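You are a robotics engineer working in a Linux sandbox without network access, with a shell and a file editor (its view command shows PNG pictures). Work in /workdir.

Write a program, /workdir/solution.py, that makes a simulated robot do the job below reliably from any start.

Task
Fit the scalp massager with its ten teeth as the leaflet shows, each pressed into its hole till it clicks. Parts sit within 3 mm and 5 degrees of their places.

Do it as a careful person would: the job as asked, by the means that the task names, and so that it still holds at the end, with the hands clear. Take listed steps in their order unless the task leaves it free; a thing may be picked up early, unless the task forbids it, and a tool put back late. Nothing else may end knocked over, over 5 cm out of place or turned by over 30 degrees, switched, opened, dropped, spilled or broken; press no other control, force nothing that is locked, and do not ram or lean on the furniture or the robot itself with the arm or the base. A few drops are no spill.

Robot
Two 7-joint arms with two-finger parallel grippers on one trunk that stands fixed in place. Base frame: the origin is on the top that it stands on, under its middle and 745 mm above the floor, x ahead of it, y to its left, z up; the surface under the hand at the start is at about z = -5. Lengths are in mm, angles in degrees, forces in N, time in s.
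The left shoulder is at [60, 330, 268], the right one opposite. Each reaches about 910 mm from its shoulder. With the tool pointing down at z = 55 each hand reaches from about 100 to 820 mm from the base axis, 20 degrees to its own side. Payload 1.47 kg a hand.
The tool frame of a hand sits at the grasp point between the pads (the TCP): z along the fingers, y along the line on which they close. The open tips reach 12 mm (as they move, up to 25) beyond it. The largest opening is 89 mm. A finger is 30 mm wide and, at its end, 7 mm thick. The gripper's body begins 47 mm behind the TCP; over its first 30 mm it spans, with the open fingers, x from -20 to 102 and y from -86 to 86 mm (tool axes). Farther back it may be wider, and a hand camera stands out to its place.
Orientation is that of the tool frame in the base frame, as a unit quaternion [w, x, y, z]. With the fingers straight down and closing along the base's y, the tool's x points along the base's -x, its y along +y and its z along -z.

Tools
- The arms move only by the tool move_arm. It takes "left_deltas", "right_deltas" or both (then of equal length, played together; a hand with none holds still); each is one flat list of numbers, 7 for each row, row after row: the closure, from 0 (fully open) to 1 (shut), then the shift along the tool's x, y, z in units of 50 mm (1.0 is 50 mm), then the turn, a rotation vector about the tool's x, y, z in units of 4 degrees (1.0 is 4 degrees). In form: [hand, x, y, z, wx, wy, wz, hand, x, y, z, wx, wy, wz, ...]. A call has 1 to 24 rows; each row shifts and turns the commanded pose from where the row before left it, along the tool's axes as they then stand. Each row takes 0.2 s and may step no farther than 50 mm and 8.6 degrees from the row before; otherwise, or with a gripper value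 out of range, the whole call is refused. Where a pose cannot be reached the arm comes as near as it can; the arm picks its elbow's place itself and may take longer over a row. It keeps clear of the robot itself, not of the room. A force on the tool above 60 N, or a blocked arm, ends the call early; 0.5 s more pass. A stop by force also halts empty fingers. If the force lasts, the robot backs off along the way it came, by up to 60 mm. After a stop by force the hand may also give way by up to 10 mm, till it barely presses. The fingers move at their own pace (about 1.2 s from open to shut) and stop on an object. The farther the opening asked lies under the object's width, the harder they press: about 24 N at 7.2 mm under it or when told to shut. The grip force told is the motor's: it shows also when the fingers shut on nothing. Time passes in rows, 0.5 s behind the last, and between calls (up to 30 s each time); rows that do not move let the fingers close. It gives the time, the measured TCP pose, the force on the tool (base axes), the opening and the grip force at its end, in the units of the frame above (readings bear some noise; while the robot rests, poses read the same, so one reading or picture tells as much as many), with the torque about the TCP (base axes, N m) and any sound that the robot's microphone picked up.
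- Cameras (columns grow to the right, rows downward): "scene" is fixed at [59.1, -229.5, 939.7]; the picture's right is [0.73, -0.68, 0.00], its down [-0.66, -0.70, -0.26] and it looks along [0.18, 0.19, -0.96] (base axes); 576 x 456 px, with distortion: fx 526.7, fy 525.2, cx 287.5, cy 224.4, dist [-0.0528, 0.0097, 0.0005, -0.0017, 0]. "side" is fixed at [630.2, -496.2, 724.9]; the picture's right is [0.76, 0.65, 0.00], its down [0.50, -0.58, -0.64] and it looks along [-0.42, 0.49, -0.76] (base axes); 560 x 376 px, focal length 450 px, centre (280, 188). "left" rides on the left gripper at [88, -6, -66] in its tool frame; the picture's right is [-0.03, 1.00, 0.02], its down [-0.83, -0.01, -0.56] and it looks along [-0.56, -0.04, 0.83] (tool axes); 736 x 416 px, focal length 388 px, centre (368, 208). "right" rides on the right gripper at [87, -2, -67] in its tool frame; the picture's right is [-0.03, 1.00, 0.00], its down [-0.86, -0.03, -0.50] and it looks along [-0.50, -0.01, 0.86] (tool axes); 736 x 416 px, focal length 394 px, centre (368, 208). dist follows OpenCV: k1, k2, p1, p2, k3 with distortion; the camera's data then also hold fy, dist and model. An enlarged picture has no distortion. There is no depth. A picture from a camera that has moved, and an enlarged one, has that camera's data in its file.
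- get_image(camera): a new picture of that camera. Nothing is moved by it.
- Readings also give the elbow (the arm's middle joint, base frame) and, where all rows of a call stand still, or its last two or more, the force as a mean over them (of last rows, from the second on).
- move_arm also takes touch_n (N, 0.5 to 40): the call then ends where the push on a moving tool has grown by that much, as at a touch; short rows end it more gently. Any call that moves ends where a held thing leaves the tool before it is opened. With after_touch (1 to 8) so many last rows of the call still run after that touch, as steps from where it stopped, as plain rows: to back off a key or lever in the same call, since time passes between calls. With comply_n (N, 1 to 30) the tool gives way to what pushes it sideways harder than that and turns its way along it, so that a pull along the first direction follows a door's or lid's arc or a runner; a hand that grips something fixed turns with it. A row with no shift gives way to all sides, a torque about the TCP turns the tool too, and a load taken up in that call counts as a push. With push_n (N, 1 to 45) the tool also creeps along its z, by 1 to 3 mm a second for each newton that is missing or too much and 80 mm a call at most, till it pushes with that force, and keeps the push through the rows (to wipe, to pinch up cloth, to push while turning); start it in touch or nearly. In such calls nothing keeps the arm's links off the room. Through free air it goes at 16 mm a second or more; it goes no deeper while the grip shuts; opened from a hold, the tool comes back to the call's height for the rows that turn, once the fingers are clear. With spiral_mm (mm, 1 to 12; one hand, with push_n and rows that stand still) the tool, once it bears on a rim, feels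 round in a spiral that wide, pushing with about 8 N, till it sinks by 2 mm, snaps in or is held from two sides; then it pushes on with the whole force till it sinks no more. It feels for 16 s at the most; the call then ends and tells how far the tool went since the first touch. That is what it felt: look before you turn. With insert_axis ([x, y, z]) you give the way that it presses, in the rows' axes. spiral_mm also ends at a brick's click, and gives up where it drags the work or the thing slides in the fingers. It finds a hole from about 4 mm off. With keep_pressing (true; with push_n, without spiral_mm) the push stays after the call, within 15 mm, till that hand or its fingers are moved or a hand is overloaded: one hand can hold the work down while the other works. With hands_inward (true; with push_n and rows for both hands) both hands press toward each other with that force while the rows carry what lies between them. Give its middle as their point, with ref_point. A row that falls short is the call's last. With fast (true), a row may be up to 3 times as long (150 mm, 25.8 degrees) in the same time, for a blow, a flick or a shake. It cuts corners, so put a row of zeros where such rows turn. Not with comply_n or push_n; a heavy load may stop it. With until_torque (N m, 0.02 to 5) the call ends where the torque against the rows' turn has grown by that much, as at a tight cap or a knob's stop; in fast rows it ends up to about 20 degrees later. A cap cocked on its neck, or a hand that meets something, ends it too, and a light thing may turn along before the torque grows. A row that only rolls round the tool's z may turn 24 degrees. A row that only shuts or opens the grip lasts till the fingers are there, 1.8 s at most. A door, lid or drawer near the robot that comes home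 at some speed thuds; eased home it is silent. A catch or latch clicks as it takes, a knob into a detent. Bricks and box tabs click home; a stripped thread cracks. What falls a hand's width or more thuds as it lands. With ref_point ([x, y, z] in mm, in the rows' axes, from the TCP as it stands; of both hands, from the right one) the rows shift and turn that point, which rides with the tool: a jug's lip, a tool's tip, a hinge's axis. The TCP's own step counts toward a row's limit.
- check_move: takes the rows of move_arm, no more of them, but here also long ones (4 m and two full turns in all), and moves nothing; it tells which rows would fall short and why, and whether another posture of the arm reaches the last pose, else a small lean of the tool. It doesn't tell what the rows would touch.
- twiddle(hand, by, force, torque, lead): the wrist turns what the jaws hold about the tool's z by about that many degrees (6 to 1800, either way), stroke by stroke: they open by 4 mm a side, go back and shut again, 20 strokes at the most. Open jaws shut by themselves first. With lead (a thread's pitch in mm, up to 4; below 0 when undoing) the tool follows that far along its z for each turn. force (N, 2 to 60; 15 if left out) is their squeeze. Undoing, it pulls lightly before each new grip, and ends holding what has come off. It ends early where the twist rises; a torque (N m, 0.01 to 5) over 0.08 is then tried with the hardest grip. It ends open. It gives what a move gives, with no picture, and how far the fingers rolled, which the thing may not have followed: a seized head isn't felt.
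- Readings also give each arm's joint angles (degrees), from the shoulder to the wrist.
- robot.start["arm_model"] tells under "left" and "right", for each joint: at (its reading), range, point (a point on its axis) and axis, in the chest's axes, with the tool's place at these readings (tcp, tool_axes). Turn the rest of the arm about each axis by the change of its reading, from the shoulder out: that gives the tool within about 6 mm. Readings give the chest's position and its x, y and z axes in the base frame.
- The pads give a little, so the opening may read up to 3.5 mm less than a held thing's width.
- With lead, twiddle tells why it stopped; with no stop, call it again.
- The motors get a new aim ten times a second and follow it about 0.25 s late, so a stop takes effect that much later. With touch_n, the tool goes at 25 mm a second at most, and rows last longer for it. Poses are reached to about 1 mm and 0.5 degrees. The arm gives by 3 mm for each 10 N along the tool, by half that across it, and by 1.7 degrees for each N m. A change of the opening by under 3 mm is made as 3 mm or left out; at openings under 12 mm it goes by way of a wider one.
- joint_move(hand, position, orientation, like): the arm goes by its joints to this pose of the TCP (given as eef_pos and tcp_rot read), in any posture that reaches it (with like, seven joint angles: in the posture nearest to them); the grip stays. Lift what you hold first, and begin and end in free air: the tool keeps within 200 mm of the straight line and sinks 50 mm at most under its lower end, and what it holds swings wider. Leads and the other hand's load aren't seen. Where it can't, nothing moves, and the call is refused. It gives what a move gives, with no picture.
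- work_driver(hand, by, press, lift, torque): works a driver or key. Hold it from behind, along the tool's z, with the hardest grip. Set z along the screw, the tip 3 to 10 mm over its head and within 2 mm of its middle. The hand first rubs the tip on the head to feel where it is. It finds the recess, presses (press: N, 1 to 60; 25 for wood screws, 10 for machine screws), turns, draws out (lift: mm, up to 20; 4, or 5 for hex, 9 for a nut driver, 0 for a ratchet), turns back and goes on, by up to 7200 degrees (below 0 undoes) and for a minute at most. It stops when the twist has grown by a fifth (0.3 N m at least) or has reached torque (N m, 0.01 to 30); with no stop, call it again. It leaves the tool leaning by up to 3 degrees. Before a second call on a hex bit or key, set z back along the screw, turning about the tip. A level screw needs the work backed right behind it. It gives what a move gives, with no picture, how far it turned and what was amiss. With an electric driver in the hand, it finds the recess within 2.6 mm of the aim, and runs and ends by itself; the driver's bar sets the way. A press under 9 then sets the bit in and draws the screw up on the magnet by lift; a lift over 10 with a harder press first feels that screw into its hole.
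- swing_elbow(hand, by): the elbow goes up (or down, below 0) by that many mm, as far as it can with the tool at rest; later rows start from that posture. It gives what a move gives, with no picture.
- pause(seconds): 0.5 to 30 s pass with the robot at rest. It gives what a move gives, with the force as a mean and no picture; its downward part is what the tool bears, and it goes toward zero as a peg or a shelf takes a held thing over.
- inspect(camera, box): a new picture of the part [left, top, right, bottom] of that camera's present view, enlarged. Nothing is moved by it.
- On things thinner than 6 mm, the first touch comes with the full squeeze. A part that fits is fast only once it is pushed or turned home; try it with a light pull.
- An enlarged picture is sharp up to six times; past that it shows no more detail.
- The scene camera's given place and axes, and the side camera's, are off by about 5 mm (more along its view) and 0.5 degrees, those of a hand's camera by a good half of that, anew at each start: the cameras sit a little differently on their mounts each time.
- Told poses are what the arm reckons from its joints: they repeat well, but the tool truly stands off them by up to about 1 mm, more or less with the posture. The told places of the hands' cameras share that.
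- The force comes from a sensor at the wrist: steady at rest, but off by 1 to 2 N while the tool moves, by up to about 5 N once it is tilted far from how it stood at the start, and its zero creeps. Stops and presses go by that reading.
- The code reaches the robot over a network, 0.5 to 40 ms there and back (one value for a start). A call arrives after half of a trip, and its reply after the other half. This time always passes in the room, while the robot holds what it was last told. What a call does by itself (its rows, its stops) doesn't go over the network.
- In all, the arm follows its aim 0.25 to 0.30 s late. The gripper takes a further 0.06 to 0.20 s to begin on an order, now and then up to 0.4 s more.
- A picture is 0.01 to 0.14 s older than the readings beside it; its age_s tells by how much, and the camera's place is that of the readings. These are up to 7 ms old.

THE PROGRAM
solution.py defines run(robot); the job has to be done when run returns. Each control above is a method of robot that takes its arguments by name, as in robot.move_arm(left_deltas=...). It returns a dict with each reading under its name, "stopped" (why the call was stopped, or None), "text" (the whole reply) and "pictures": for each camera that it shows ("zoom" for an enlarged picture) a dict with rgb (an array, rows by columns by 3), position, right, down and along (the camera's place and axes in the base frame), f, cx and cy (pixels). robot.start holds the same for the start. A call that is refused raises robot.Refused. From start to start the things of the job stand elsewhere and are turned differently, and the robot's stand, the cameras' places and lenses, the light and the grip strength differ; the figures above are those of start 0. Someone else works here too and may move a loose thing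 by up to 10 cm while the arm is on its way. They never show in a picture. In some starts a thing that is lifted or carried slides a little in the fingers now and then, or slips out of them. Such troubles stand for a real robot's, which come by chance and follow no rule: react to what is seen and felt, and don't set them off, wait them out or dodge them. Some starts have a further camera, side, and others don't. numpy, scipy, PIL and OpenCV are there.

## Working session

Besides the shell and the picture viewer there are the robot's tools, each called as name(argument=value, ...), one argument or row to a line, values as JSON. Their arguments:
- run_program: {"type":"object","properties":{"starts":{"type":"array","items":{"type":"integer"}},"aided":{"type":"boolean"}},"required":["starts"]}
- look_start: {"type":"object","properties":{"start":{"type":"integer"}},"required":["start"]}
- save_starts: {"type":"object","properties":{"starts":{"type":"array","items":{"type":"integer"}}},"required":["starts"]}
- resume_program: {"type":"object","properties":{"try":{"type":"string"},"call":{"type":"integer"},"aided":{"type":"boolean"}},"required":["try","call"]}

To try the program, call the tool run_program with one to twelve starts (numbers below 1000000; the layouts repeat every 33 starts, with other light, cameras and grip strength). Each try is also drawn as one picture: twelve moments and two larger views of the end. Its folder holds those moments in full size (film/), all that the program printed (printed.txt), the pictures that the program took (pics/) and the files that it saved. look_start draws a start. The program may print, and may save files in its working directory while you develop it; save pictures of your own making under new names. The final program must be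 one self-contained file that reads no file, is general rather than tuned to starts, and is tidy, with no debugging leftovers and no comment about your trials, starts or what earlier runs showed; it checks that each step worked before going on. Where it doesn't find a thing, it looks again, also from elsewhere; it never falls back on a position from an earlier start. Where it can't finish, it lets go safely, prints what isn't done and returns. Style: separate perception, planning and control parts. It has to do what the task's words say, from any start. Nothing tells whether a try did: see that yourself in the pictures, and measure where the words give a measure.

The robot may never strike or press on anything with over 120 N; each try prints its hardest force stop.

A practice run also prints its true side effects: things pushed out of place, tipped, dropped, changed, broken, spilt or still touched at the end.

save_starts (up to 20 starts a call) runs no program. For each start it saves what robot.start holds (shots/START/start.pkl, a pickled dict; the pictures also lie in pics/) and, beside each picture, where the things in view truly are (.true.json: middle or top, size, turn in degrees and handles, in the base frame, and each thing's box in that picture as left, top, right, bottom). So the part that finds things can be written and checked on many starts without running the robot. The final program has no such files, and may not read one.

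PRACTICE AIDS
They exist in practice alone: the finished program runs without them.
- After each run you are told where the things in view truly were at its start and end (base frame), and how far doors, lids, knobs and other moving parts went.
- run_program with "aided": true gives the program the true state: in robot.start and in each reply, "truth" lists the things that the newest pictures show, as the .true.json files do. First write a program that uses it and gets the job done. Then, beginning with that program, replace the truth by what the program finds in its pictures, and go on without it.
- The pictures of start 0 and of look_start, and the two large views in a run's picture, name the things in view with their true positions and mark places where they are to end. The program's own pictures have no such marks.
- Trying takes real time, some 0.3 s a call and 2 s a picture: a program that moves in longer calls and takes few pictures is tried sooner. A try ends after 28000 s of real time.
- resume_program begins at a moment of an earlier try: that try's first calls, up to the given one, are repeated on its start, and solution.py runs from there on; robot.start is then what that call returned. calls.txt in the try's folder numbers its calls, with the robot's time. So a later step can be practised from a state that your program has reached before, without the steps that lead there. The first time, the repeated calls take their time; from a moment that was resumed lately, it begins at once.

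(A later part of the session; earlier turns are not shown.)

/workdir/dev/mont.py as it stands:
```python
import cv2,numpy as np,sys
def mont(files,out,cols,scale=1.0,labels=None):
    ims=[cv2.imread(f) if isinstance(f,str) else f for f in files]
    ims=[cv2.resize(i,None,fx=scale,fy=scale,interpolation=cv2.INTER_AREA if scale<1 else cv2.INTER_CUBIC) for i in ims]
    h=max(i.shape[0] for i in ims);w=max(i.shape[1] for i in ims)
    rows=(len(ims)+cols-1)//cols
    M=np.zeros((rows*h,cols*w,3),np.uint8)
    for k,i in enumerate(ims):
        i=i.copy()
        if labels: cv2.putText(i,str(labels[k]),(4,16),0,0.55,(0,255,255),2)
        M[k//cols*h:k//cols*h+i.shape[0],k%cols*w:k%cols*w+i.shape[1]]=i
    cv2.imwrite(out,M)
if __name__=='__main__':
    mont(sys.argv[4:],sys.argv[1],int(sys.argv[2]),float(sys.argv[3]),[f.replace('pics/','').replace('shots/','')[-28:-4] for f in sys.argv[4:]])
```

```bash
cd /workdir && cat src/50_plan.py
```

```text
# ======================================================================
# Planning
#
# A pose is a row (x, y, z, yaw, lean x, lean y): the TCP, the turn about the
# vertical and the lean as a rotation vector. All zero angles mean fingers down
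# and the camera toward the robot. Costs are infinite for what cannot be done.
# ======================================================================

FINGERS_DOWN = np.diag([-1.0, 1.0, -1.0])
WRIST_LENGTH = 247.0


def pose_axes(poses):
    poses = np.asarray(poses, float)
    return rotation(poses[..., 4:] @ LEVEL) @ rotation(poses[..., 3:4] * UP) @ FINGERS_DOWN


def frame_of(pose):
    return Frame(pose[:3], pose_axes(pose))


def pose_of(frame):
    lean = turn_between(-UP, frame.axis)
    return np.r_[frame.origin, bearing(-rotation(-lean) @ frame.axes[:, 0]), lean[:2]]


def raised(poses, height):
    return poses + np.multiply.outer(height, np.eye(6)[2])


def poses_at(point, tool_point, yaws, lean):
    """Poses that put a point of the tool on a point; the lean turns with the yaw."""
    yaws = np.atleast_1d(yaws).astype(float)
    leans = (rotation(yaws[:, None] * UP) @ np.asarray(lean, float)[..., None])[:, :2, 0]
    poses = np.c_[np.zeros((len(yaws), 3)), yaws, leans]
    poses[:, :3] = point - (pose_axes(poses) @ np.asarray(tool_point, float)[..., None])[..., 0]
    return poses


def tilted(tilt):
    """Lean about the line on which the fingers close; above 0 lifts the camera."""
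    return np.multiply.outer(tilt, [0.0, 1.0, 0.0])


def upright_poses(held, tip, yaws):
    """Poses that stand the held tooth with the tip of its peg on a point."""
    return poses_at(tip, held.frame.origin, yaws, turn_between(FINGERS_DOWN @ held.frame.axis, UP))


def box_distance(points, box):
    low, high = np.asarray(box, float)
    beyond = np.maximum(low - points, points - high)
    outside = np.maximum(beyond, 0)
    deepest = np.maximum(np.maximum(beyond[..., 0], beyond[..., 1]), beyond[..., 2])
    return np.sqrt(np.einsum("...i,...i", outside, outside)) + np.minimum(deepest, 0)


def box_edges(box, spacing):
    ends = corners(box)
    return np.unique(np.vstack([np.linspace(a, b, int(np.linalg.norm(a - b) / spacing) + 2)
                                for a, b in itertools.combinations(ends, 2)
                                if np.count_nonzero(a - b) == 1]), axis=0)


def excess(value, free, limit):
    """Cost that is 0 up to the free value and 1 at the limit."""
    return np.maximum((value - free) / (limit - free), 0) ** 2


class Arm:
    """Kinematics of one arm, for postures with the elbow up."""

    def __init__(self, hand, model, chest):
        self.side = 1 if hand == "left" else -1
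        self.reference = np.array(model["at"], float)
        self.points = np.array(model["point"], float) + chest
        self.axes = unit(model["axis"])
        self.tool = Frame(np.add(model["tcp"], chest), np.array(model["tool_axes"], float).T)
        self.shoulder = self.points[0]

    def forward(self, joints):
        turn = np.tile(np.eye(3), (len(joints), 1, 1))
        shift = np.zeros((len(joints), 3))
        points, axes = [], []
        for point, axis, angle in zip(self.points, self.axes, (joints - self.reference).T):
            points.append(turn @ point + shift)
            axes.append(turn @ axis)
            turn = turn @ rotation(angle[:, None] * axis)
            shift = points[-1] - turn @ point
        points.append(turn @ self.tool.origin + shift)
        return np.stack(points, 1), np.stack(axes, 1), turn @ self.tool.axes

    def azimuth(self, poses):
        return bearing(poses[..., :3] - WRIST_LENGTH * pose_axes(poses)[..., 2] - self.shoulder)

    def unwound(self, pose, last_joint):
        """The pose with its yaw counted on as far as the last joint is turned."""
        yaw = self.azimuth(pose) + self.side * (last_joint + 180)
        return np.r_[pose[:3], yaw + wrap(pose[3] - yaw), pose[4:]]

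    def solve(self, poses):
        """Joint angles for the poses, and whether they reach them."""
        goal, azimuth = pose_axes(poses), self.azimuth(poses)
        joints = np.tile([0.0, -10, 0, 120, 0, 70, 0], (len(poses), 1))
        joints[:, 0] = -self.side * azimuth
        joints[:, 6] = self.side * (poses[:, 3] - azimuth) - 180
        willing = np.array([1, 1, 0.02, 1, 1, 1, 1])
        for _ in range(22):
            points, axes, turn = self.forward(joints)
            twist = Rotation.from_matrix(goal @ np.swapaxes(turn, 1, 2)).as_rotvec()
            error = np.c_[(poses[:, :3] - points[:, 7]) / 300, twist]
            slope = np.concatenate([np.cross(axes, points[:, 7:] - points[:, :7]) / 300, axes], -1)
            pull = slope * willing[:, None]
            step = np.degrees(pull @ np.linalg.solve(
                np.swapaxes(slope, 1, 2) @ pull + 1e-3 * np.eye(6), error[..., None]))[..., 0]
            joints += step * (20 / np.maximum(np.abs(step).max(1, keepdims=True), 20))
        joints[:, 6] = wrap(joints[:, 6])
        return joints, np.linalg.norm(error, axis=1) < 0.01

    def skeleton(self, joints):
        """Points along the arm: first the shoulder's housing, last the TCP."""
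        points = self.forward(joints)[0]
        housing = self.shoulder + 70 * heading(-self.side * joints[:, 0] - 90)
        chain = [housing, points[:, 0], points[:, 3], points[:, 5], points[:, 6], points[:, 7]]
        return np.concatenate([np.linspace(a, b, 4, endpoint=False, axis=1)
                               for a, b in zip(chain, chain[1:])] + [points[:, 7:]], 1)


@dataclass
class Pick:
    """A way to take a tooth; held is the tooth and pinch its grip point in the tool frame."""
    cost: float
    hand: str
    tooth: Tooth
    pose: np.ndarray
    opening: float
    pinch: np.ndarray
    upright: bool = True

    @property
    def held(self):
        return Tooth(self.tooth.kind, frame_of(self.pose).relative(self.tooth.frame))


class Planner:
    """Chooses poses and routes from the scene and the arms' kinematics."""

    YAWS = np.arange(0.0, 360.0, 15.0)
    MAST = np.array([(0, 0, z, 52) for z in (10, 50)] + [(x, 0, 130, 35) for x in (-70, -20, 30)]
                    + [(-0.1 * z, 0, z, 30) for z in range(170, 700, 40)], float)

    def __init__(self, arms, scene):
        self.arms, self.scene = arms, scene
        feet = [arm.shoulder * [1, 1, 0] for arm in arms.values()]
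        self.plates = [(Frame(foot), ((-66, -66, -15), (66, 66, 0))) for foot in feet]
        column = [(0, 0, -10, 67), (-70, 0, 55, 35)] + [(0, 0, z, 52) for z in range(30, 300, 30)]
        self.body = np.vstack([self.MAST] + [np.add(column, [*foot, 0]) for foot in feet])

    # ---- what is in the way

    def obstacles(self):
        """(frame, box, margin) of everything with flat sides."""
        boxes = [(frame, box, 0.0) for frame, box in self.scene.blocks() + self.plates]
        return boxes + ([(self.scene.leaflet, LEAFLET_BOX, 6.0)] if self.scene.leaflet else [])

    def distance(self, points):
        """From points to the table and the obstacles with flat sides."""
        distance = points[..., 2] - self.scene.table
        for frame, box, margin in self.obstacles():
            distance = np.minimum(distance, box_distance(frame.into(points), box) * frame.scale - margin)
        return distance

    def balls(self, without=None):
        return np.vstack([self.body] + [tooth.balls() for tooth in self.scene.teeth(without)])

    def clearance(self, poses, opening, held=None, without=None):
        """Least free space round the hand; its bulky parts count as less clear."""
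        if len(poses) > 400:
            return np.concatenate([self.clearance(part, opening, held, without)
                                   for part in np.array_split(poses, len(poses) // 300 + 1)])
        axes, origins, balls = pose_axes(poses), poses[:, None, :3], self.balls(without)
        centres = (balls[:, :3] - origins) @ axes
        boxes, clear = hand_boxes(opening), np.full(len(poses), np.inf)
        for group, spacing, margin, share in ((boxes[:4], 6, 0, 1.0), (boxes[4:], 25, 3, 0.6)):
            points = np.vstack([box_edges(box, spacing) for box in group])
            gap = self.distance(points @ np.swapaxes(axes, 1, 2) + origins).min(1)
            for box in group:
                gap = np.minimum(gap, (box_distance(centres, box) - balls[:, 3]).min(1))
            clear = np.minimum(clear, share * (gap - margin))
        for *centre, radius in held.balls()[::2] if held else ():
            gap = np.minimum(self.distance(axes @ centre + poses[:, :3]),
                             (np.linalg.norm(centres - centre, axis=-1) - balls[:, 3]).min(1))
            clear = np.minimum(clear, gap - radius)
        return clear

    def posture_cost(self, hand, poses):
        """How near the arm comes to its joints' ends, the robot's body and the room."""
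        arm = self.arms[hand]
        joints, reached = arm.solve(poses)
        strain = np.array([
            excess(np.abs(joints[:, 0]), 110, 165), excess(np.abs(joints[:, 1]), 70, 110),
            excess(joints[:, 3], 150, 177), excess(joints[:, 3], 50, 25),
            excess(np.abs(joints[:, 4]), 60, 150), excess(joints[:, 5], 130, 170),
            excess(joints[:, 5], 25, 2), excess(np.abs(joints[:, 6]), 130, 174)])
        links = arm.skeleton(joints)[:, 8:17]
        other = next(a for a in self.arms.values() if a is not arm).shoulder
        mast = np.linalg.norm(links[:, :, None] - self.MAST[:, :3], axis=-1) - self.MAST[:, 3]
        crowding = np.array([excess(self.distance(links).min(1), 110, 62),
                             excess(mast.min((1, 2)), 120, 65),
                             excess(np.linalg.norm(links - other, axis=-1).min(1), 230, 145)])
        costs = np.vstack([strain, crowding])
        return np.where(reached & (costs.max(0) <= 1), 1.5 * costs.sum(0), np.inf)

    def approach_cost(self, poses, opening, without=None, least=1.0):
        """Cost of the crowding that the hand meets on its way straight down to poses."""
        clear = np.full(len(poses), np.inf)
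        for height in (0, 8, 20, 45):
            open_ = clear >= least
            if open_.any():
                clear[open_] = np.minimum(clear[open_], self.clearance(
                    raised(poses[open_], height), opening, without=without))
        return np.where(clear >= least, 2 * excess(clear, 5, 0) + 0.3 * excess(clear, 20, 0), np.inf)

    def with_posture(self, hand, poses, cost):
        cost = np.array(cost, float)
        possible = np.isfinite(cost)
        if possible.any():
            cost[possible] += self.posture_cost(hand, poses[possible])
        return cost

    def ranked(self, hand, poses, cost, joints):
        """(cost, pose) for all that can be done, counting the wrist's turn; best first."""
        cost = self.with_posture(hand, poses, cost)
        poses, cost = poses[np.isfinite(cost)], cost[np.isfinite(cost)]
        if len(poses):
            cost += np.abs(self.arms[hand].solve(poses)[0][:, 6] - joints[6]) / 400
        return [(cost[i], poses[i]) for i in np.argsort(cost)]

    # ---- looking and making way

    def viewpoints(self, hand, joints, mount, point, distance, slant, held=None, unlike=None):
        """Poses that show a point at about that distance and slant from the vertical."""
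        yaw, tilt, row, reach = grid(self.YAWS, (-15, 0, 15, 30), (-0.25, -0.05), (1.0, 1.25))
        sight = unit(np.c_[0 * row, row, 1 + 0 * row]) @ mount.axes.T
        poses = poses_at(point, mount.origin + sight * (distance * reach)[:, None], yaw, tilted(tilt))
        back = -(pose_axes(poses) @ sight[..., None])[..., 0]
        cost = ((np.degrees(np.arccos(back[:, 2])) - slant) / 14) ** 2 + 3 * (reach - 1) - row
        if unlike is not None:
            cost += 3 * excess(np.linalg.norm(back - unit(unlike - point), axis=1), 0.55, 0)
        line = point + back[:, None] * np.linspace(40, distance, 8)[:, None]
        gap = np.linalg.norm(line[:, :, None] - self.body[:, :3], axis=-1) - self.body[:, 3]
        cost += excess(gap.min((1, 2)), 70, 0)
        cost[self.clearance(poses, FULL_OPENING, held) < 15] = np.inf
        return self.ranked(hand, poses, cost, joints)

    def parking(self, hand, joints, busy):
        """Poses high beside the work, away from the other arm's points; best first.

        The hand goes no farther out along the table than its own shoulder stands
        or the work spreads, as nothing is known of the room beyond.
        """
        arm, work = self.arms[hand], self.scene.massager.frame
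        azimuth, radius, wrist = grid(np.arange(-120, 121, 10), (250, 320), (-120, -60, 0, 60, 120))
        points = arm.shoulder * [1, 1, 0] + heading(azimuth) * radius[:, None] + 340 * UP
        poses = poses_at(points, np.zeros(3), azimuth + arm.side * (wrist + 180), np.zeros(3))
        extent = max(450, abs(work.into(arm.shoulder)[0]) * work.scale - 60)
        links = arm.skeleton(arm.solve(poses)[0])
        gaps = np.linalg.norm(links[:, :, None] - busy, axis=-1).min(2)
        cost = (4 * excess(gaps[:, 8:].min(1), 360, 150) + 4 * excess(gaps[:, 0], 220, 140)
                + np.abs(wrap(azimuth + arm.side * joints[0])) / 200)
        cameras = poses[:, :3] + 70 * pose_axes(poses)[..., 0]
        outermost = np.maximum(*(np.abs(work.into(p)[:, 0]) for p in (points, cameras))) * work.scale
        cost[(outermost > extent) | (self.clearance(poses, FULL_OPENING) < 15)] = np.inf
        return self.ranked(hand, poses, cost, joints)

    def arms_gap(self, hand, joints, busy):
        """Free space from an arm to the other one's points; its shoulder needs less."""
        links = self.arms[hand].skeleton(joints[None])[0]
        gaps = np.linalg.norm(links[:, None] - busy, axis=-1).min(1)
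        return min(gaps[8:].min(), gaps[0] + 80)

    def routes(self, hand, start, joints, goal, opening, held):
        """Clear paths (arrays of poses): up, across and down, the shortest first."""
        arm = self.arms[hand]
        start = arm.unwound(start, joints[6])
        goal = arm.unwound(goal, arm.solve(goal[None])[0][0, 6])
        ends = np.minimum(self.clearance(np.array([start, goal]), opening, held) - 1.5, 6)
        swing = arm.azimuth(np.array([start, goal]))
        outward = np.r_[heading(swing.mean()), 0, 0, 0]
        lowest = min(start[2], goal[2])
        options = sorted(itertools.product((0, 30, 60, 100, 150, 220, 300), (0, 70, -70, 150, 260)),
                         key=lambda option: option[0] + 1.5 * abs(option[1]))
        for rise, bulge in options:
            first, last = (raised(end, max(lowest + rise - end[2], 0)) for end in (start, goal))
            across = line_of_poses(first, last, 10, 3, 2 + abs(bulge) // 4)
            across += np.outer(np.sin(np.linspace(0, np.pi, len(across))), bulge * outward)
            legs = (line_of_poses(start, first, 10, 3), across, line_of_poses(last, goal, 10, 3))
            if all(self.clearance(leg, opening, held).min() >= least
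                   for leg, least in zip(legs, (ends[0], 16 if held else 11, ends[1]))):
                path = np.vstack([legs[0], legs[1][1:], legs[2][1:]])
                postures, reached = arm.solve(across[::3])
                bend = max(176, postures[0, 3], postures[-1, 3])
                if (reached[1:-1].all() and postures[:, 3].max() <= bend + 1
                        and self.distance(arm.skeleton(postures)[:, 8:17]).min() > 55):
                    yield path

    # ---- taking and placing

    def insertions(self, held, holder, hole):
        """Poses with the held tooth in a hole, as deep as it goes freely, and their cost."""
        poses = upright_poses(held, holder.mouth(hole) - FREE_DEPTH * self.scene.scale * UP,
                              self.YAWS + holder.frame.yaw)
        return poses, self.approach_cost(poses, RELEASE_OPENING, least=0.6)

    def insertion_cost(self, held, holder, hole):
        """The cost of the best insertion for each hand."""
        poses, cost = self.insertions(held, holder, hole)
        return {hand: self.with_posture(hand, poses, cost).min() for hand in self.arms}

    def standing_picks(self, teeth, holder, hole):
        """Ways to take one of the standing teeth so that it can go into a hole."""
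        picks, tip = [], tip_reach(2 * TOOTH_RADIUS)
        for tilts in ((0,), (-12, 12), (-24, 24), (-35, 35)):
            for tilt, (depth, penalty), offset in itertools.product(
                    tilts, ((14, 0.0), (9.5, 0.8)), (0, -5, 5)):
                pinch = np.array([offset, 0, tip - 3])
                grips = [poses_at(tooth.below_top(depth - 3), pinch, self.YAWS, tilted(tilt))
                         for tooth in teeth]
                held = Tooth(teeth[0].kind, frame_of(grips[0][0]).relative(teeth[0].frame))
                placing = self.insertion_cost(held, holder, hole)
                if np.isinf(min(placing.values())):
                    continue
                crowding = np.concatenate([self.approach_cost(poses, PICK_OPENING, tooth, 2.0)
                                           for poses, tooth in zip(grips, teeth)])
                for hand in self.arms:
                    extra = placing[hand] + penalty + abs(tilt) / 20 + abs(offset) / 25
                    costs = self.with_posture(hand, np.vstack(grips), crowding + extra)
                    picks += [Pick(cost, hand, teeth[i // len(self.YAWS)], pose, PICK_OPENING, pinch)
                              for i, (cost, pose) in enumerate(zip(costs, np.vstack(grips)))
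                              if np.isfinite(cost)]
            if picks and min(pick.cost for pick in picks) < 1.5 + abs(tilts[0]) / 20:
                break
        return sorted(picks, key=lambda pick: pick.cost)

    def lying_grip(self, point, yaws, tilt, opening, shift=0.0):
        """Poses, and the pinch, that grip a point of a lying tooth with a finger on the ground."""
        lift = TOOTH_RADIUS * self.scene.scale - 0.2
        angle, side = math.radians(max(abs(tilt), 1)), 1 if tilt >= 0 else -1
        along = (min(lift / math.tan(angle), 2 * FINGER_HALF_WIDTH) - lift * math.tan(angle)) / 2
        corner = np.array([-side * FINGER_HALF_WIDTH, 0, tip_reach(opening)])
        pinch = corner + rotation(tilted(-tilt)) @ [side * along + shift, 0, -lift]
        return poses_at(point, pinch, yaws, tilted(tilt)), pinch

    def lying_picks(self, tooth, holder, hole):
        """Ways to take a lying tooth: slanted, to stand it in a hole, or just to move it."""
        peg, grips = bearing(-tooth.frame.axis), []
        for opening, penalty in ((PICK_OPENING, 0.0), (17.0, 0.7)):
            for tilt, depth in itertools.product((50, 55, 60, 65), (7.5, 9.5)):
                grips.append((True, penalty + abs(tilt - 60) / 15 + (9.5 - depth) / 6,
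                              depth, peg, tilt, opening, 0))
            for turn, tilt, share in itertools.product(
                    (0, 180), (0, -10, 10, -20, 20, -30, 30, 45), (0.25, 0.4, 0.6)):
                grips.append((False, penalty + abs(tilt) / 40 + 2 * abs(share - 0.4),
                              share * tooth.length, peg + turn, tilt, opening, 0))
        for turn, (tilt, shift) in itertools.product((-90, 90), (
                (0, 0), (0, -6), (0, 6), (0, -10), (0, 10), (-20, 0), (20, 0), (-30, 0), (30, 0), (45, 0))):
            grips.append((False, 1.2 + abs(tilt) / 40 + abs(shift) / 15, tooth.length / 2,
                          peg + turn, tilt, tooth.length + 12, shift))
        picks = []
        for upright, penalty, depth, yaw, tilt, opening, shift in grips:
            poses, pinch = self.lying_grip(tooth.below_top(depth), yaw, tilt, opening, shift)
            cost = self.approach_cost(raised(poses, 3), opening, tooth)[0] + penalty
            if np.isfinite(cost):
                held = Tooth(tooth.kind, frame_of(poses[0]).relative(tooth.frame))
                placing = (self.insertion_cost(held, holder, hole) if upright
                           else dict.fromkeys(self.arms, 4.0))
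                picks += [Pick(cost + placing[hand], hand, tooth, poses[0], opening, pinch, upright)
                          for hand in self.arms]
        for hand in self.arms if picks else ():
            own = [pick for pick in picks if pick.hand == hand]
            poses = np.array([pick.pose for pick in own])
            strain = np.maximum(*(self.posture_cost(hand, raised(poses, rise)) for rise in (0, 50)))
            for pick, cost in zip(own, strain):
                pick.cost += cost
        return sorted((pick for pick in picks if np.isfinite(pick.cost)), key=lambda pick: pick.cost)

    def resting_places(self, hand, joints, held, lean, opening, holder, hole):
        """Poses that lay the held tooth on bare table, where a slanted grip can take it."""
        work, radius = self.scene.massager.frame, TOOTH_RADIUS * self.scene.scale
        spots = work.out(np.column_stack(grid(
            np.arange(-140, 141, 35), (-190, -155, -120, -90, 90, 120, 155), [0])))
        spots[:, 2] = self.scene.table + radius
        balls = self.balls()
        room = (np.linalg.norm(spots[:, None, :2] - balls[:, :2], axis=-1) - balls[:, 3]).min(1)
        for frame, box, margin in self.obstacles():
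            room = np.minimum(room, box_distance(frame.into(spots), box) * frame.scale - margin)
        keep = (room > held.length / 2 + 4) & (spots[:, 0] > self.arms[hand].shoulder[0])
        index, yaws = grid(np.flatnonzero(keep), self.YAWS)
        spots, room = spots[index.astype(int)], room[index.astype(int)]
        if len(spots) == 0:
            return []
        poses = poses_at(spots, held.middle, yaws, lean)
        cost = self.approach_cost(raised(poses, 4), opening) + excess(room, 55, 20)
        tops = pose_axes(poses) @ held.frame.axis
        again, _ = self.lying_grip(spots + tops * (held.length / 2 - 7.5), bearing(-tops), 60,
                                   PICK_OPENING)
        lying = frame_of(poses[0]).carry(held.frame)
        placing = self.insertion_cost(Tooth(held.kind, frame_of(again[0]).relative(lying)), holder, hole)
        crowding = self.approach_cost(raised(again, 4), PICK_OPENING)
        cost += np.min([self.with_posture(taker, again, crowding + min(placing[taker], 6))
                        for taker in self.arms], 0)
        return self.ranked(hand, poses, cost, joints)

    def presses(self, hand, joints, tooth):
        """Poses with the shut finger tips on a tooth's top; best first."""
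        yaws, tilt = grid(self.YAWS, (0, -7, 7))
        poses = poses_at(tooth.below_top(0), tip_reach(0) * UP, yaws, tilted(tilt))
        return self.ranked(hand, poses, self.approach_cost(poses, 0, tooth) + np.abs(tilt) / 4, joints)


def line_of_poses(start, end, spacing, turn, least=1):
    change = end - start
    steps = max(np.linalg.norm(change[:3]) / spacing, np.linalg.norm(change[3:]) / turn, least)
    return np.linspace(start, end, int(math.ceil(steps)) + 1)
```

```bash
cd /workdir && cat src/60_rig.py src/70_job.py dev/tail.py dev/build.sh
```

```text
# ======================================================================
# Control: the arms, grippers and cameras
# ======================================================================

HANDS = ("left", "right")


class Setback(Exception):
    """A step did not work; the job looks again and tries anew."""


class Rig:
    """The robot's controls in terms of poses, with the newest readings."""

    def __init__(self, robot):
        self.robot, self.reading = robot, robot.start
        self.closure = {hand: float(np.clip(1 - self.opening(hand) / FULL_OPENING, 0, 1))
                        for hand in HANDS}
        self.lenses = {name: View(picture) for name, picture in robot.start["pictures"].items()}
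        self.mounts = {hand: self.tool(hand).relative(self.lenses[hand].camera) for hand in HANDS}
        self.mount_errors = {hand: [] for hand in HANDS}
        self.whites = {}
        self.clicks = 0

    # ---- readings

    def tool(self, hand):
        w, x, y, z = self.reading[hand + "_tcp_rot"]
        return Frame(self.reading[hand + "_eef_pos"], Rotation.from_quat([x, y, z, w]).as_matrix())

    def pose(self, hand):
        return pose_of(self.tool(hand))

    def joints(self, hand):
        return np.array(self.reading[hand + "_joint angles"], float)

    def opening(self, hand):
        return float(self.reading[hand + "_grip_width"])

    def force(self, hand):
        return np.array(self.reading[hand + "_contact_force"], float)

    def listen(self, reply):
        sound = str(reply.get("heard", ""))
        self.clicks += "snap" in sound or "click" in sound
        return reply

    # ---- cameras

    def view(self, camera, picture, whole):
        """A picture as a view: colour cast and mounting error removed, fingers masked."""
        view = View(picture)
        if camera in HANDS:
            view.tool = view.camera.carry(self.mounts[camera].relative(Frame(np.zeros(3))))
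            errors = self.mount_errors[camera]
            if whole and self.opening(camera) > FULL_OPENING - 0.5:
                fit = fit_fingers(view)
                errors.append((fit.support, view.tool.into(fit.frame.origin)))
                note("fingers", camera, *errors[-1])
            if errors:
                best = max(support for support, _ in errors)
                error = np.median([e for support, e in errors if support > best - 0.1], 0)
                view.camera = Frame(view.camera.origin - view.tool.axes @ error, view.camera.axes)
            fingers = [view.tool.out(corners(box)) for box in hand_boxes(self.opening(camera))[:4]]
            view.blocked = view.cover(fingers, 2)
        if whole:
            self.whites.setdefault(camera, []).append(white_balance(view))
        view.white = np.median(self.whites[camera][-3:], 0)
        return view

    def picture(self, camera):
        reply = self.listen(self.robot.get_image(camera=camera))
        return self.view(camera, reply["pictures"][camera], True)

    def close_up(self, camera, points, margin):
        """An enlarged picture of the points with a margin (mm); None if out of sight."""
        lens = self.lenses[camera]
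        if camera in HANDS:
            lens.camera = self.tool(camera).carry(self.mounts[camera])
        pixels = lens.project(points)
        border = margin * lens.pixels_per_mm(np.mean(points, 0))
        low = np.clip(pixels.min(0) - border, 0, lens.size)
        high = np.clip(pixels.max(0) + border, 0, lens.size)
        if np.any(high - low < 4):
            return None
        size = lens.size * np.clip(np.max((high - low) / lens.size), 1 / 5.5, 1)
        low = np.clip((low + high - size) / 2, 0, lens.size - size)
        reply = self.listen(self.robot.inspect(camera=camera, box=[int(v) for v in (*low, *low + size)]))
        return self.view(camera, reply["pictures"]["zoom"], False)

    # ---- moves

    def rows(self, hand, path):
        """Rows that lead along a path whose first pose is the present one."""
        axes = pose_axes(path)
        shifts = (np.diff(path[:, :3], axis=0)[:, None] @ axes[:-1])[:, 0]
        turns = Rotation.from_matrix(np.swapaxes(axes[:-1], 1, 2) @ axes[1:]).as_rotvec(degrees=True)
        return np.c_[np.full(len(shifts), self.closure[hand]), shifts / 50, turns / 4]

    def still(self, hand, count=1):
        return np.tile([self.closure[hand], 0, 0, 0, 0, 0, 0], (count, 1))

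    def play(self, hand, rows, **options):
        """Run rows; gives the reason if they were stopped."""
        for first in range(0, len(rows), 24):
            deltas = {hand + "_deltas": [float(v) for v in rows[first:first + 24].ravel()]}
            self.reading = self.listen(self.robot.move_arm(**deltas, **options))
            if self.reading["stopped"]:
                return self.reading["stopped"]
        return None

    def in_reach(self, hand, path):
        spacing = 1.0
        while len(thinned(path, 60 * spacing, 20 * spacing)) > 25:
            spacing *= 1.25
        rows = self.rows(hand, thinned(path, 60 * spacing, 20 * spacing))
        try:
            reply = self.robot.check_move(**{hand + "_deltas": [float(v) for v in rows.ravel()]})
        except self.robot.Refused:
            return False
        return "fall short" not in reply["text"]

    def follow(self, hand, path):
        """Travel through free air."""
        stopped = self.play(hand, np.vstack([self.rows(hand, thinned(path, 42, 8.2)), self.still(hand)]))
        if stopped:
            raise Setback(f"the {hand} arm was stopped on its way ({stopped})")
        if np.linalg.norm(self.tool(hand).origin - path[-1, :3]) > 6:
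            raise Setback(f"the {hand} arm fell short of its goal")

    def line_to(self, hand, goal, spacing):
        start = self.pose(hand)
        start[3] = goal[3] + wrap(start[3] - goal[3])
        return line_of_poses(start, goal, spacing, 4)

    def settle(self, hand, goal, tolerance=1.5):
        """Go straight to a pose nearby and correct what is left over sideways."""
        for _ in range(4):
            self.follow(hand, self.line_to(hand, goal, 25))
            if np.linalg.norm(self.tool(hand).origin[:2] - goal[:2]) <= tolerance:
                break

    def shift(self, hand, by, spacing=10.0, **options):
        """Shift the commanded pose, also under load; gives the reason of a stop."""
        start = self.pose(hand)
        path = line_of_poses(start, start + np.r_[by, 0, 0, 0], spacing, 4)
        return self.play(hand, self.rows(hand, path), **options)

    def lower(self, hand, height, force, spacing=1.0):
        """Sink gently until the TCP is at a height or meets something; True if it did."""
        way = self.tool(hand).origin[2] - height
        return way > 0 and bool(self.shift(hand, -way * UP, max(spacing, way / 23.5), touch_n=force))

    def set_opening(self, hand, opening):
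        closure = float(np.clip(1 - opening / FULL_OPENING, 0, 1))
        if abs(closure - self.closure[hand]) > 0.005:
            self.closure[hand] = closure
            self.play(hand, self.still(hand))


def thinned(path, spacing, turn):
    """As few of a path's poses as keep its corners and the steps within the limits."""
    moves = np.diff(path, axis=0)
    path = path[np.r_[True, np.linalg.norm(moves, axis=1) > 1e-6]] if len(path) > 2 else path
    moves = np.diff(path, axis=0)
    kept = [0]
    for i in range(1, len(path) - 1):
        ahead = path[i + 1] - path[kept[-1]]
        if (np.linalg.norm(ahead[:3]) > spacing or abs(ahead[3]) + np.linalg.norm(ahead[4:]) > turn
                or unit(moves[i - 1]) @ unit(moves[i]) < 0.8):
            kept.append(i)
    return path[kept + [len(path) - 1]]


# ======================================================================
# Control: moving about and looking round
# ======================================================================

@dataclass
class Load:
    """A tooth in a hand: the pick that took it, and how it sits now in the tool frame."""
    pick: Pick
    held: Tooth
    width: float


class Workplace:
    """Moves the hands safely and keeps the scene up to date."""

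    def __init__(self, robot):
        self.rig, self.scene = Rig(robot), Scene()
        chest = np.array(robot.start["chest position"], float)
        self.arms = {hand: Arm(hand, robot.start["arm_model"][hand], chest) for hand in HANDS}
        self.planner = Planner(self.arms, self.scene)
        self.load = None

    def held(self, hand):
        return self.load.held if self.load and self.load.pick.hand == hand else None

    def carried(self):
        """The tooth in the hand, if any, in the base frame."""
        if self.load is None:
            return []
        held = self.load.held
        return [Tooth(held.kind, self.rig.tool(self.load.pick.hand).carry(held.frame))]

    # ---- moving about

    def travel(self, hand, goal, then=()):
        """Go to a pose if a clear route leads there and on through the later poses."""
        rig = self.rig
        routes = self.planner.routes(hand, rig.pose(hand), rig.joints(hand), goal,
                                     rig.opening(hand), self.held(hand))
        for path in itertools.islice(routes, 4):
            onward = [path[-1] + pose - goal for pose in then]
            if rig.in_reach(hand, np.vstack([path, *onward])):
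                rig.follow(hand, path)
                return True
        return False

    def park(self, hand, busy):
        places = self.planner.parking(hand, self.rig.joints(hand), busy)
        return any(self.travel(hand, pose) for _, pose in places[:40:8])

    def reach(self, hand, goal, then=()):
        """Travel, after taking the other arm out of the way."""
        arm, other = self.arms[hand], HANDS[hand == "left"]
        postures = np.linspace(self.rig.joints(hand), arm.solve(goal[None])[0][0], 4)[1:]
        busy = arm.skeleton(postures)[:, 6:].reshape(-1, 3)
        if self.planner.arms_gap(other, self.rig.joints(other), busy) < 240:
            self.park(other, busy)
        return self.travel(hand, goal, then)

    def aim(self, point, distance, slant, hands=HANDS, unlike=None):
        """Bring a hand's camera to bear on a point; gives the hand, or None."""
        rig = self.rig
        hands = [self.load.pick.hand] if self.load else hands
        options = [(cost + np.linalg.norm(pose[:2] - self.arms[hand].shoulder[:2]) / 500, hand, pose)
                   for hand in hands for cost, pose in self.planner.viewpoints(
                       hand, rig.joints(hand), rig.mounts[hand], point, distance, slant,
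                       self.held(hand), unlike)[:20:4]]
        for _, hand, pose in sorted(options, key=lambda option: option[0]):
            if self.reach(hand, pose):
                return hand
        return None

    def overview(self, point, distance=330):
        """A hand and its whole picture from above a point; both None if out of reach."""
        hand = self.aim(np.r_[point[:2], self.scene.table], distance, 8)
        if hand is None:
            return None, None
        if not self.held(hand):
            self.rig.set_opening(hand, FULL_OPENING)
        return hand, self.rig.picture(hand)

    def fixed_views(self):
        return [self.rig.picture(camera) for camera in self.rig.lenses if camera not in HANDS]

    # ---- the first look

    def survey(self):
        """Find the massager, the leaflet, the racks and the loose teeth."""
        rig, scene = self.rig, self.scene
        views = {camera: rig.view(camera, picture, True)
                 for camera, picture in rig.robot.start["pictures"].items()}
        for attempt in range(4):
            score, frame = max((spot_massager(view, scene, (320, 0), 640, 5)
                                for view in views.values()), key=lambda found: found[0])
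            scene.massager = Holder(frame, HOLES, MASSAGER_BOXES)
            figures, scene.leaflet = spot_leaflet(list(views.values()), scene)
            note("first", score, frame.origin, figures)
            if score > 0.45 and figures > 0.4:
                break
            self.step_aside(attempt)
            views = {camera: rig.picture(camera) for camera in views}
        else:
            raise Setback("the massager and its leaflet are not in sight")
        self.find_massager(measure=True)
        self.find_racks()
        self.find_loose_teeth([rack.frame.origin for rack in scene.racks])

    def step_aside(self, attempt):
        """Draw both hands back high over the table, to see past them and from elsewhere."""
        for hand, arm in self.arms.items():
            start = self.rig.pose(hand)
            high = raised(start, max(370 - start[2], 0))
            swing = arm.side * (20 if attempt % 2 else -20)
            there = arm.shoulder + 280 * heading(arm.azimuth(start) + swing)
            back = np.r_[there[:2], high[2], high[3] + swing, high[4:]]
            path = np.vstack([line_of_poses(start, high, 10, 3), line_of_poses(high, back, 10, 3)])
            if self.rig.in_reach(hand, path):
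                self.rig.follow(hand, path)

    # ---- the massager

    def find_massager(self, measure=False):
        """Find the massager from above; measure also takes its height and size."""
        scene, massager = self.scene, self.scene.massager
        last = massager.frame
        for offset in ((-15, 0, 0), (-90, 60, 0), (60, -60, 0)):
            hand, view = self.overview(last.out(offset), 270)
            if view is None:
                continue
            _, massager.frame = spot_massager(view, scene, last.origin, 300, 2.5)
            free = freedoms(3 * LEVEL, [2 * UP], 0.04 * measure)
            fit = fit_holder([view], massager, free, self.carried(), starts=400)
            note("massager", fit.frame.origin, fit.frame.yaw, fit.frame.scale, fit.parts)
            massager.frame = fit.frame
            if fit.support > 0.4 and (not measure or self.measure_massager(hand)):
                scene.mat = spot_mat(view, scene)
                return
        massager.frame = last
        raise Setback("the massager was not found")

    def measure_massager(self, hand):
        """Take the table's height and the size of all parts from two close views."""
        scene, massager = self.scene, self.scene.massager
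        head, views = massager.frame.out([-46, 0, 0]), []
        for _ in range(2):
            if self.aim(head, 180, 20, [hand], views[0].camera.origin if views else None) is None:
                return False
            views.append(self.rig.close_up(hand, massager.corners()[0], 8))
        free = freedoms(2 * LEVEL, [0.7 * UP], 0.02)
        massager.frame = fit_holder(views[:1], massager, free, starts=400).frame
        along_sight = np.r_[0.03 * (massager.frame.origin - views[0].camera.origin), 0, 0, 0, 0.03]
        fit = fit_holder(views, massager, np.vstack([0.25 * free, along_sight]), starts=400)
        note("measured", fit.frame.origin, fit.frame.yaw, fit.frame.scale, fit.parts)
        if min(fit.parts[1::2]) < 0.25:
< truncated lines 329-377 >
...missing(self, kind):
        """How many teeth of a kind are not accounted for."""
        needed = sum(len(holes) for step_kind, holes in LEAFLET_STEPS if step_kind == kind)
        return needed - sum(tooth.kind == kind for tooth in self.scene.teeth() + self.carried())

    def find_loose_teeth(self, places):
        """Look down on one place after another until all ten teeth are accounted for."""
        scene = self.scene
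        feet = [frame.out(corners(box)) for frame, box in self.planner.plates]
        for place in places:
            kinds = [kind for kind in TOOTH_LENGTH if self.missing(kind) > 0]
            hand, view = self.overview(place) if kinds else (None, None)
            for kind in kinds if view else ():
                for guess in spot_loose_teeth(view, scene, place, kind, feet if kind == "long" else []):
                    if self.missing(kind) > 0:
                        self.confirm_loose_tooth(hand, guess)

    def confirm_loose_tooth(self, hand, guess):
        known = self.scene.teeth()
        if any(np.linalg.norm(tooth.middle - guess.middle) < 9 for tooth in known):
            return
        view = self.rig.close_up(hand, guess.balls()[:, :3], 18)
        fit = view and fit_lying_tooth(view, guess, 2.5, known)
        if fit and fit.support > 0.5 and fit.count > 80:
            self.scene.loose.append(Tooth(guess.kind, fit.frame))
        note("confirm", fit and (Tooth(guess.kind, fit.frame).middle, bearing(fit.frame.axis), fit.support, fit.count))

    def refind(self, holder):
        """Look again for a holder that is not where or as it was."""
        if holder is self.scene.massager:
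            self.find_massager()
            return
        self.scene.racks.remove(holder)
        self.find_rack(holder.frame.origin)
        if len(self.scene.racks) < 2:
            self.find_racks()


# ======================================================================
# Control: the job
# ======================================================================

TOUCH_FORCE = 2.5
PRESS_FORCE = 50.0


class Job(Workplace):
    """Takes the teeth one by one, stands each in its hole and presses it home."""

    def __init__(self, robot):
        super().__init__(robot)
        self.pressed = set()

    def fit(self, kind, hole):
        """Fit one hole, trying again after setbacks; True once its tooth has clicked."""
        for _ in range(10):
            try:
                if hole not in self.scene.massager.filled:
                    self.advance(kind, hole)
                if hole in self.scene.massager.filled:
                    self.press(hole)
                    return True
            except Setback as setback:
                print(f"Hole {hole[1]} of the {hole[0]} row: {setback}; trying again.")
        return False

    def advance(self, kind, hole):
        """Bring a tooth one move nearer to standing in its hole."""
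        massager = self.scene.massager
        if self.load is None:
            self.take(kind, hole)
        if not (self.load.pick.upright and self.stand_in(massager, hole)):
            self.lay_down(massager, hole)

    # ---- taking a tooth

    def take(self, kind, hole):
        scene, rig = self.scene, self.rig
        if self.missing(kind) > 0:
            self.find_loose_teeth([scene.massager.frame.origin] + [rack.frame.origin for rack in scene.racks])
        slots = {rack.seated(slot): (rack, slot) for rack in scene.racks
                 for slot in rack.filled if rack.filled[slot] == kind}
        picks = [pick for tooth in scene.loose if tooth.kind == kind
                 for pick in self.planner.lying_picks(tooth, scene.massager, hole)]
        if slots and not picks:
            picks = self.planner.standing_picks(list(slots), scene.massager, hole)
        for pick in sorted(picks, key=lambda pick: pick.cost)[:12]:
            note("pick", pick.hand, pick.cost, pick.pose, pick.opening, pick.pinch, pick.upright)
            rig.set_opening(pick.hand, max(pick.opening, PICK_OPENING))
            if self.reach(pick.hand, raised(pick.pose, 38), [pick.pose]):
                if pick.tooth in slots:
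                    self.take_standing(pick, *slots[pick.tooth])
                else:
                    self.take_lying(pick)
                return
        raise Setback(f"no {kind} tooth is in reach")

    def take_standing(self, pick, rack, slot):
        rig, hand = self.rig, pick.hand
        if self.sight_holder(hand, rack, slot) is None:
            self.refind(rack)
            raise Setback("the rack is not where it was")
        tooth = rack.seated(slot)
        pick.pose = pick.pose + np.r_[tooth.middle - pick.tooth.middle, 0, 0, 0]
        pick.tooth = tooth
        rig.settle(hand, raised(pick.pose, 20), 0.6)
        if rig.lower(hand, pick.pose[2], 2 * TOUCH_FORCE, 4):
            rig.shift(hand, 30 * UP)
            raise Setback("the fingers met something above the rack")
        del rack.filled[slot]
        self.grip(pick, 2 * TOOTH_RADIUS * self.scene.scale)

    def take_lying(self, pick):
        rig, scene, hand = self.rig, self.scene, pick.hand
        scene.loose.remove(pick.tooth)
        view = rig.close_up(hand, pick.tooth.balls()[:, :3], 14)
        fit = view and fit_lying_tooth(view, pick.tooth, 2.0, scene.teeth())
        note("lying", fit and (Tooth(pick.tooth.kind, fit.frame).middle, bearing(fit.frame.axis), fit.support, fit.count))
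        if not fit or fit.support < 0.5 or fit.frame.axis @ pick.tooth.frame.axis < 0.95:
            raise Setback("the loose tooth is not where it was")
        tooth = Tooth(pick.tooth.kind, fit.frame)
        turn = rotation(UP * wrap(bearing(tooth.frame.axis) - bearing(pick.tooth.frame.axis)))
        pick.pose = pose_of(Frame(tooth.middle, turn).carry(Frame(-pick.tooth.middle)).carry(
            frame_of(pick.pose)))
        pick.tooth = tooth
        rig.set_opening(hand, pick.opening)
        rig.settle(hand, raised(pick.pose, 24), 0.4)
        rig.lower(hand, pick.pose[2] + 4, 2 * TOUCH_FORCE, 3) or rig.lower(hand, pick.pose[2] - 3, TOUCH_FORCE, 0.6)
        ground = rig.pose(hand)[2] - pick.pose[2]
        note("ground", ground, rig.force(hand))
        if ground > 2.5:
            rig.shift(hand, 35 * UP)
            raise Setback("the fingers met something beside the loose tooth")
        endwise = abs(pick.held.frame.axis[1]) > 0.7
        width = tooth.length if endwise else 2 * TOOTH_RADIUS * scene.scale
        rig.shift(hand, (0.9 + max(tip_reach(width) - tip_reach(pick.opening), 0)) * UP)
        self.grip(pick, width)

    def grip(self, pick, width):
        """Shut the fingers on the tooth, check that they hold it and draw it up."""
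        rig, hand = self.rig, pick.hand
        rig.set_opening(hand, 0)
        note("grip", rig.opening(hand), width, rig.force(hand), rig.pose(hand) - pick.pose)
        if abs(rig.opening(hand) - width + 0.7) > 2.5:
            rig.set_opening(hand, pick.opening)
            rig.shift(hand, 40 * UP)
            raise Setback("the fingers did not close on the tooth")
        pick.pose = rig.pose(hand)
        self.load = Load(pick, pick.held, rig.opening(hand))
        rig.shift(hand, 24 * UP, 6)
        self.check_load()

    def check_load(self):
        """Make sure that the tooth is still between the fingers."""
        if self.load and self.rig.opening(self.load.pick.hand) < 0.6 * self.load.width:
            self.load = None
            raise Setback("the tooth slipped out of the fingers")

    def measure_load(self):
        """See how the tooth sits in the fingers now."""
        self.check_load()
        load, hand = self.load, self.load.pick.hand
        view = self.rig.close_up(hand, self.carried()[0].balls()[:, :3], 11)
        fit = fit_held_tooth(view, load.held, load.pick.pinch)
        frame = view.tool.relative(fit.frame)
        note("held", frame.origin - load.held.frame.origin, turn_between(load.held.frame.axis, frame.axis), fit.support, fit.count)
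        if fit.support > 0.45:
            load.held = Tooth(load.held.kind, frame)

    # ---- putting it down

    def stand_in(self, holder, hole):
        """Stand the held tooth in a hole and let go; False if no pose allows it."""
        rig, hand = self.rig, self.load.pick.hand
        poses, cost = self.planner.insertions(self.load.held, holder, hole)
        tallest = max([0] + [TOOTH_LENGTH[kind] - PEG_LENGTH for kind in holder.filled.values()])
        hover = (tallest + FREE_DEPTH) * self.scene.scale + 22
        for cost, pose in self.planner.ranked(hand, poses, cost, rig.joints(hand))[:8]:
            note("insert", cost, pose)
            if self.reach(hand, raised(pose, hover), [pose]):
                break
        else:
            return False
        yaw = pose[3]

        def above(height):
            return upright_poses(self.load.held, holder.mouth(hole) + height * UP, yaw)[0]

        self.measure_load()
        if self.sight_holder(hand, holder, hole) is None:
            self.refind(holder)
            raise Setback("the hole is not where it was")
        for attempt in range(3):
            rig.settle(hand, above(13))
            self.measure_load()
            self.sight_holder(hand, holder, hole, 1.0)
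            rig.settle(hand, above(2), 0.3)
            rig.lower(hand, above(-PEG_LENGTH * self.scene.scale)[2], 3.5)
            depth = above(0)[2] - rig.pose(hand)[2]
            note("depth", depth, rig.force(hand), rig.pose(hand) - above(0))
            if depth > 4:
                break
            rig.shift(hand, 6 * UP)
        else:
            raise Setback("the peg did not find its hole")
        rig.set_opening(hand, RELEASE_OPENING)
        holder.filled[hole], self.load = self.load.held.kind, None
        rig.shift(hand, 40 * UP)
        return True

    def lay_down(self, holder, hole):
        """Lay the held tooth on the table, where it can be taken at a slant."""
        rig, load, hand = self.rig, self.load, self.load.pick.hand
        lean = rotation(-load.pick.pose[3] * UP) @ np.r_[load.pick.pose[4:], 0]
        opening = load.width + 12
        places = self.planner.resting_places(hand, rig.joints(hand), load.held, lean, opening, holder, hole)
        for cost, pose in places[:60:6]:
            note("rest", cost, pose)
            if self.reach(hand, raised(pose, 25), [pose]):
                break
        else:
            raise Setback("there is no place to lay the tooth down")
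        self.check_load()
        rig.lower(hand, pose[2] + 8, TOUCH_FORCE, 3) or rig.lower(hand, pose[2] - 4, TOUCH_FORCE, 0.7)
        rig.shift(hand, 0.6 * UP)
        tooth = self.carried()[0]
        rig.set_opening(hand, opening)
        self.load = None
        rig.shift(hand, 40 * UP)
        self.confirm_loose_tooth(hand, tooth)
        self.find_loose_teeth([tooth.middle])

    # ---- pressing it home

    def press(self, hole):
        rig, massager = self.rig, self.scene.massager
        tooth = massager.seated(hole)
        options = [(cost + np.linalg.norm(rig.pose(hand)[:3] - pose[:3]) / 300, hand, pose)
                   for hand in HANDS
                   for cost, pose in self.planner.presses(hand, rig.joints(hand), tooth)[:12:3]]
        for cost, hand, pose in sorted(options, key=lambda option: option[0]):
            note("press", hand, cost, pose)
            if self.reach(hand, raised(pose, 28), [raised(pose, -10)]):
                break
        else:
            raise Setback("the tooth's top is out of reach")
        rig.set_opening(hand, 0)
        if self.sight_holder(hand, massager, hole) is None:
            self.refind(massager)
            raise Setback("the massager is not where it was")
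        pose = pose + np.r_[massager.seated(hole).middle - tooth.middle, 0, 0, 0]
        rig.settle(hand, raised(pose, 8), 0.5)
        rest, clicks = rig.force(hand), rig.clicks
        rig.lower(hand, pose[2] - 4, TOUCH_FORCE)
        note("top", rig.pose(hand) - pose)
        pushed = np.zeros(3)
        for _ in range(20):
            force = rig.force(hand) - rest
            note("  F", force, rig.pose(hand)[:3] - pose[:3], rig.clicks - clicks)
            if rig.clicks > clicks or force[2] > PRESS_FORCE - 3:
                break
            depth = min(2.0, 0.3 * (PRESS_FORCE - force[2]))
            drift = rig.pose(hand)[:2] - pose[:2] - 0.15 * force[:2]
            step = np.r_[pushed[:2] * depth / (2 - pushed[2]) - 0.8 * drift, -depth]
            rig.shift(hand, step)
            pushed += step
        rig.shift(hand, -pushed, 4)
        rig.shift(hand, 28 * UP)
        self.pressed.add(hole)


def run(robot):
    job = Job(robot)
    job.survey()
    for kind, holes in LEAFLET_STEPS:
        for hole in holes:
            if not job.fit(kind, hole):
                return


# DEV
import time as _time, pickle as _pickle, traceback as _tb
_LOG = open("log.txt", "w") if __name__ != "sol" else None
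_N = [0]
def _fmt(v):
    if isinstance(v, np.ndarray) and v.ndim == 0: v = float(v)
    if isinstance(v, (np.ndarray, list, tuple)): return "[" + " ".join(_fmt(x) for x in v) + "]"
    if isinstance(v, (float, np.floating)): return "%.1f" % v if abs(v) > 1.2 else "%.3g" % round(v, 3)
    return str(v)
def note(*a):
    print("#%d" % _N[0], *[_fmt(x) for x in a], file=_LOG, flush=True)
_print = print
def print(*a, **k):
    if "file" not in k and _LOG: _print("#%d !!" % _N[0], *a, file=_LOG, flush=True)
    _print(*a, **k)
class _Spy:
    def __init__(s, r): s._r = r; s.start = r.start; s.Refused = r.Refused; s.calls = [("start", {}, {k: v for k, v in r.start.items() if k != "pictures"})]
    def __getattr__(s, n):
        def f(**k):
            r = getattr(s._r, n)(**k); _N[0] += 1
            s.calls.append((n, k, {a: b for a, b in r.items() if a != "pictures"}))
            if n == "check_move" and "short" in r["text"]: note("  check", r["text"][:150])
            if r.get("heard"): note("  heard", r["heard"])
            if r.get("stopped") and "as much as was asked" not in r["stopped"]: note("  stopped", r["stopped"])
            return r
        return f
_view = Rig.view
_VIEWS = {}
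def _spyview(self, camera, picture, whole):
    v = _view(self, camera, picture, whole)
    if _LOG:
        _VIEWS[_N[0], camera] = _pickle.dumps(dict(pic={k: x for k, x in picture.items() if k != "rgb"}, origin=v.camera.origin, white=v.white, tool=v.tool and (v.tool.origin, v.tool.axes), opening=camera in HANDS and self.opening(camera)))
        cv2.imwrite("v%03d_%s.png" % (_N[0], camera), picture["rgb"][..., ::-1])
    return v
Rig.view = _spyview
_run = run
def run(robot):
    spy = _Spy(robot); t = _time.time()
    try: _run(spy)
    except Exception: note(_tb.format_exc()); raise
    finally:
        note("real", _time.time() - t, "cpu", _time.process_time())
        _pickle.dump((spy.calls, _VIEWS), open("calls.pkl", "wb"))
cd /workdir; cat src/[0-9]*.py dev/tail.py > dev/sol.py; cp dev/sol.py solution.py
```

```bash
cd /workdir && sed -n 148,208p src/70_job.py; cat dev/show.py; cat dev/truth.py; ls runs
```

```text
            views.append(self.rig.close_up(hand, massager.corners()[0], 8))
        free = freedoms(2 * LEVEL, [0.7 * UP], 0.02)
        massager.frame = fit_holder(views[:1], massager, free, starts=400).frame
        along_sight = np.r_[0.03 * (massager.frame.origin - views[0].camera.origin), 0, 0, 0, 0.03]
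        fit = fit_holder(views, massager, np.vstack([0.25 * free, along_sight]), starts=400)
        note("measured", fit.frame.origin, fit.frame.yaw, fit.frame.scale, fit.parts)
        if min(fit.parts[1::2]) < 0.25:
            return False
        massager.frame, scene.scale = fit.frame, fit.frame.scale
        scene.table = fit.frame.origin[2] - (MASSAGER_HEIGHT + MAT_HEIGHT) * scene.scale
        return True

    def sight_holder(self, hand, holder, hole, slack=2.0):
        """Measure a holder round one hole from where the hand is; gives the view if it is there."""
        points = np.vstack([holder.mouth(hole), holder.seated(hole, "short").below_top(0)])
        view = self.rig.close_up(hand, points, 24)
        if view is None:
            return None
        others = self.carried() + self.scene.loose
        turn = pivots(Tooth("short", holder.frame), holder.mouth(hole), [0.5 * slack * UP])
        fit = fit_holder([view], holder, np.vstack([freedoms([*slack * LEVEL, 0.6 * UP]), turn]), others)
        note("sight", hole, fit.frame.out(holder.holes[hole]), fit.frame.out(holder.holes[hole]) - holder.mouth(hole), fit.parts, fit.count)
        if fit.support < 0.42 or fit.count < 40:
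            return None
        holder.frame = fit.frame
        return view

    # ---- racks and loose teeth

    def find_racks(self):
        """Look for racks until two are known: where the fixed cameras hint, then beside the mat."""
        scene, work = self.scene, self.scene.massager.frame
        hints = [frame.origin for view in self.fixed_views()
                 for frame in spot_racks(view, scene, work.origin, 400, 4)]
        hints += list(work.out([(x, y, 0) for y in (0, 100, -100) for x in (-210, 210)]))
        for hint in hints:
            if len(scene.racks) < 2 and not self.near_rack(hint, 130):
                self.find_rack(hint)

    def near_rack(self, point, distance):
        return any(np.linalg.norm((rack.frame.origin - point)[:2]) < distance for rack in self.scene.racks)

    def find_rack(self, hint):
        scene = self.scene
        hand = self.aim(hint, 260, 28)
        if hand is None:
            return
        if not self.held(hand):
            self.rig.set_opening(hand, FULL_OPENING)
        for frame in spot_racks(self.rig.picture(hand), scene, hint, 240, 2):
            if len(scene.racks) < 2 and not self.near_rack(frame.origin, 70):
                view = self.rig.close_up(hand, frame.out(corners(((-65, -40, -19), (65, 40, 30)))), 10)
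                rack = view and identify_rack(view, frame, scene, self.carried())
                scene.racks += [rack] if rack else []

    def missing(self, kind):
        """How many teeth of a kind are not accounted for."""
        needed = sum(len(holes) for step_kind, holes in LEAFLET_STEPS if step_kind == kind)
        return needed - sum(tooth.kind == kind for tooth in self.scene.teeth() + self.carried())

    def find_loose_teeth(self, places):
import sys,glob,os
sys.path.insert(0,'/workdir/dev')
from mont import *
# show.py RUN cols scale names...
d=sorted(glob.glob('/workdir/runs/*'))[-1] if sys.argv[1]=='-' else glob.glob('/workdir/runs/%03d_*'%int(sys.argv[1]))[0]
n=sys.argv[4:]
def f(k):
    c=glob.glob(f'{d}/{k}.png') or glob.glob(f'{d}/pics/{k}_*.png') or glob.glob(f'{d}/{k}*.png')
    return c[0]
if os.path.exists('/workdir/dev/m.png'): os.remove('/workdir/dev/m.png')
mont([np.uint8(255*(cv2.imread(f(k))/255)**0.7) for k in n],'/workdir/dev/m.png',int(sys.argv[2]),float(sys.argv[3]),n)
import json,glob,os,pickle,numpy as np
def truth(s):
    seen={}
    for f in glob.glob(f'/workdir/shots/{s}/pics/*.true.json'):
        for t in json.load(open(f))['things']:
            seen[(t['name'],tuple(t.get('centre',t.get('top',[]))))]=t
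    return list(seen.values())
def starts(): return sorted(int(d) for d in os.listdir('/workdir/shots') if os.path.exists(f'/workdir/shots/{d}/start.pkl'))
def start(s): return pickle.load(open(f'/workdir/shots/{s}/start.pkl','rb'))
003_start0
004_start0
005_start0
006_start0
008_start27
```

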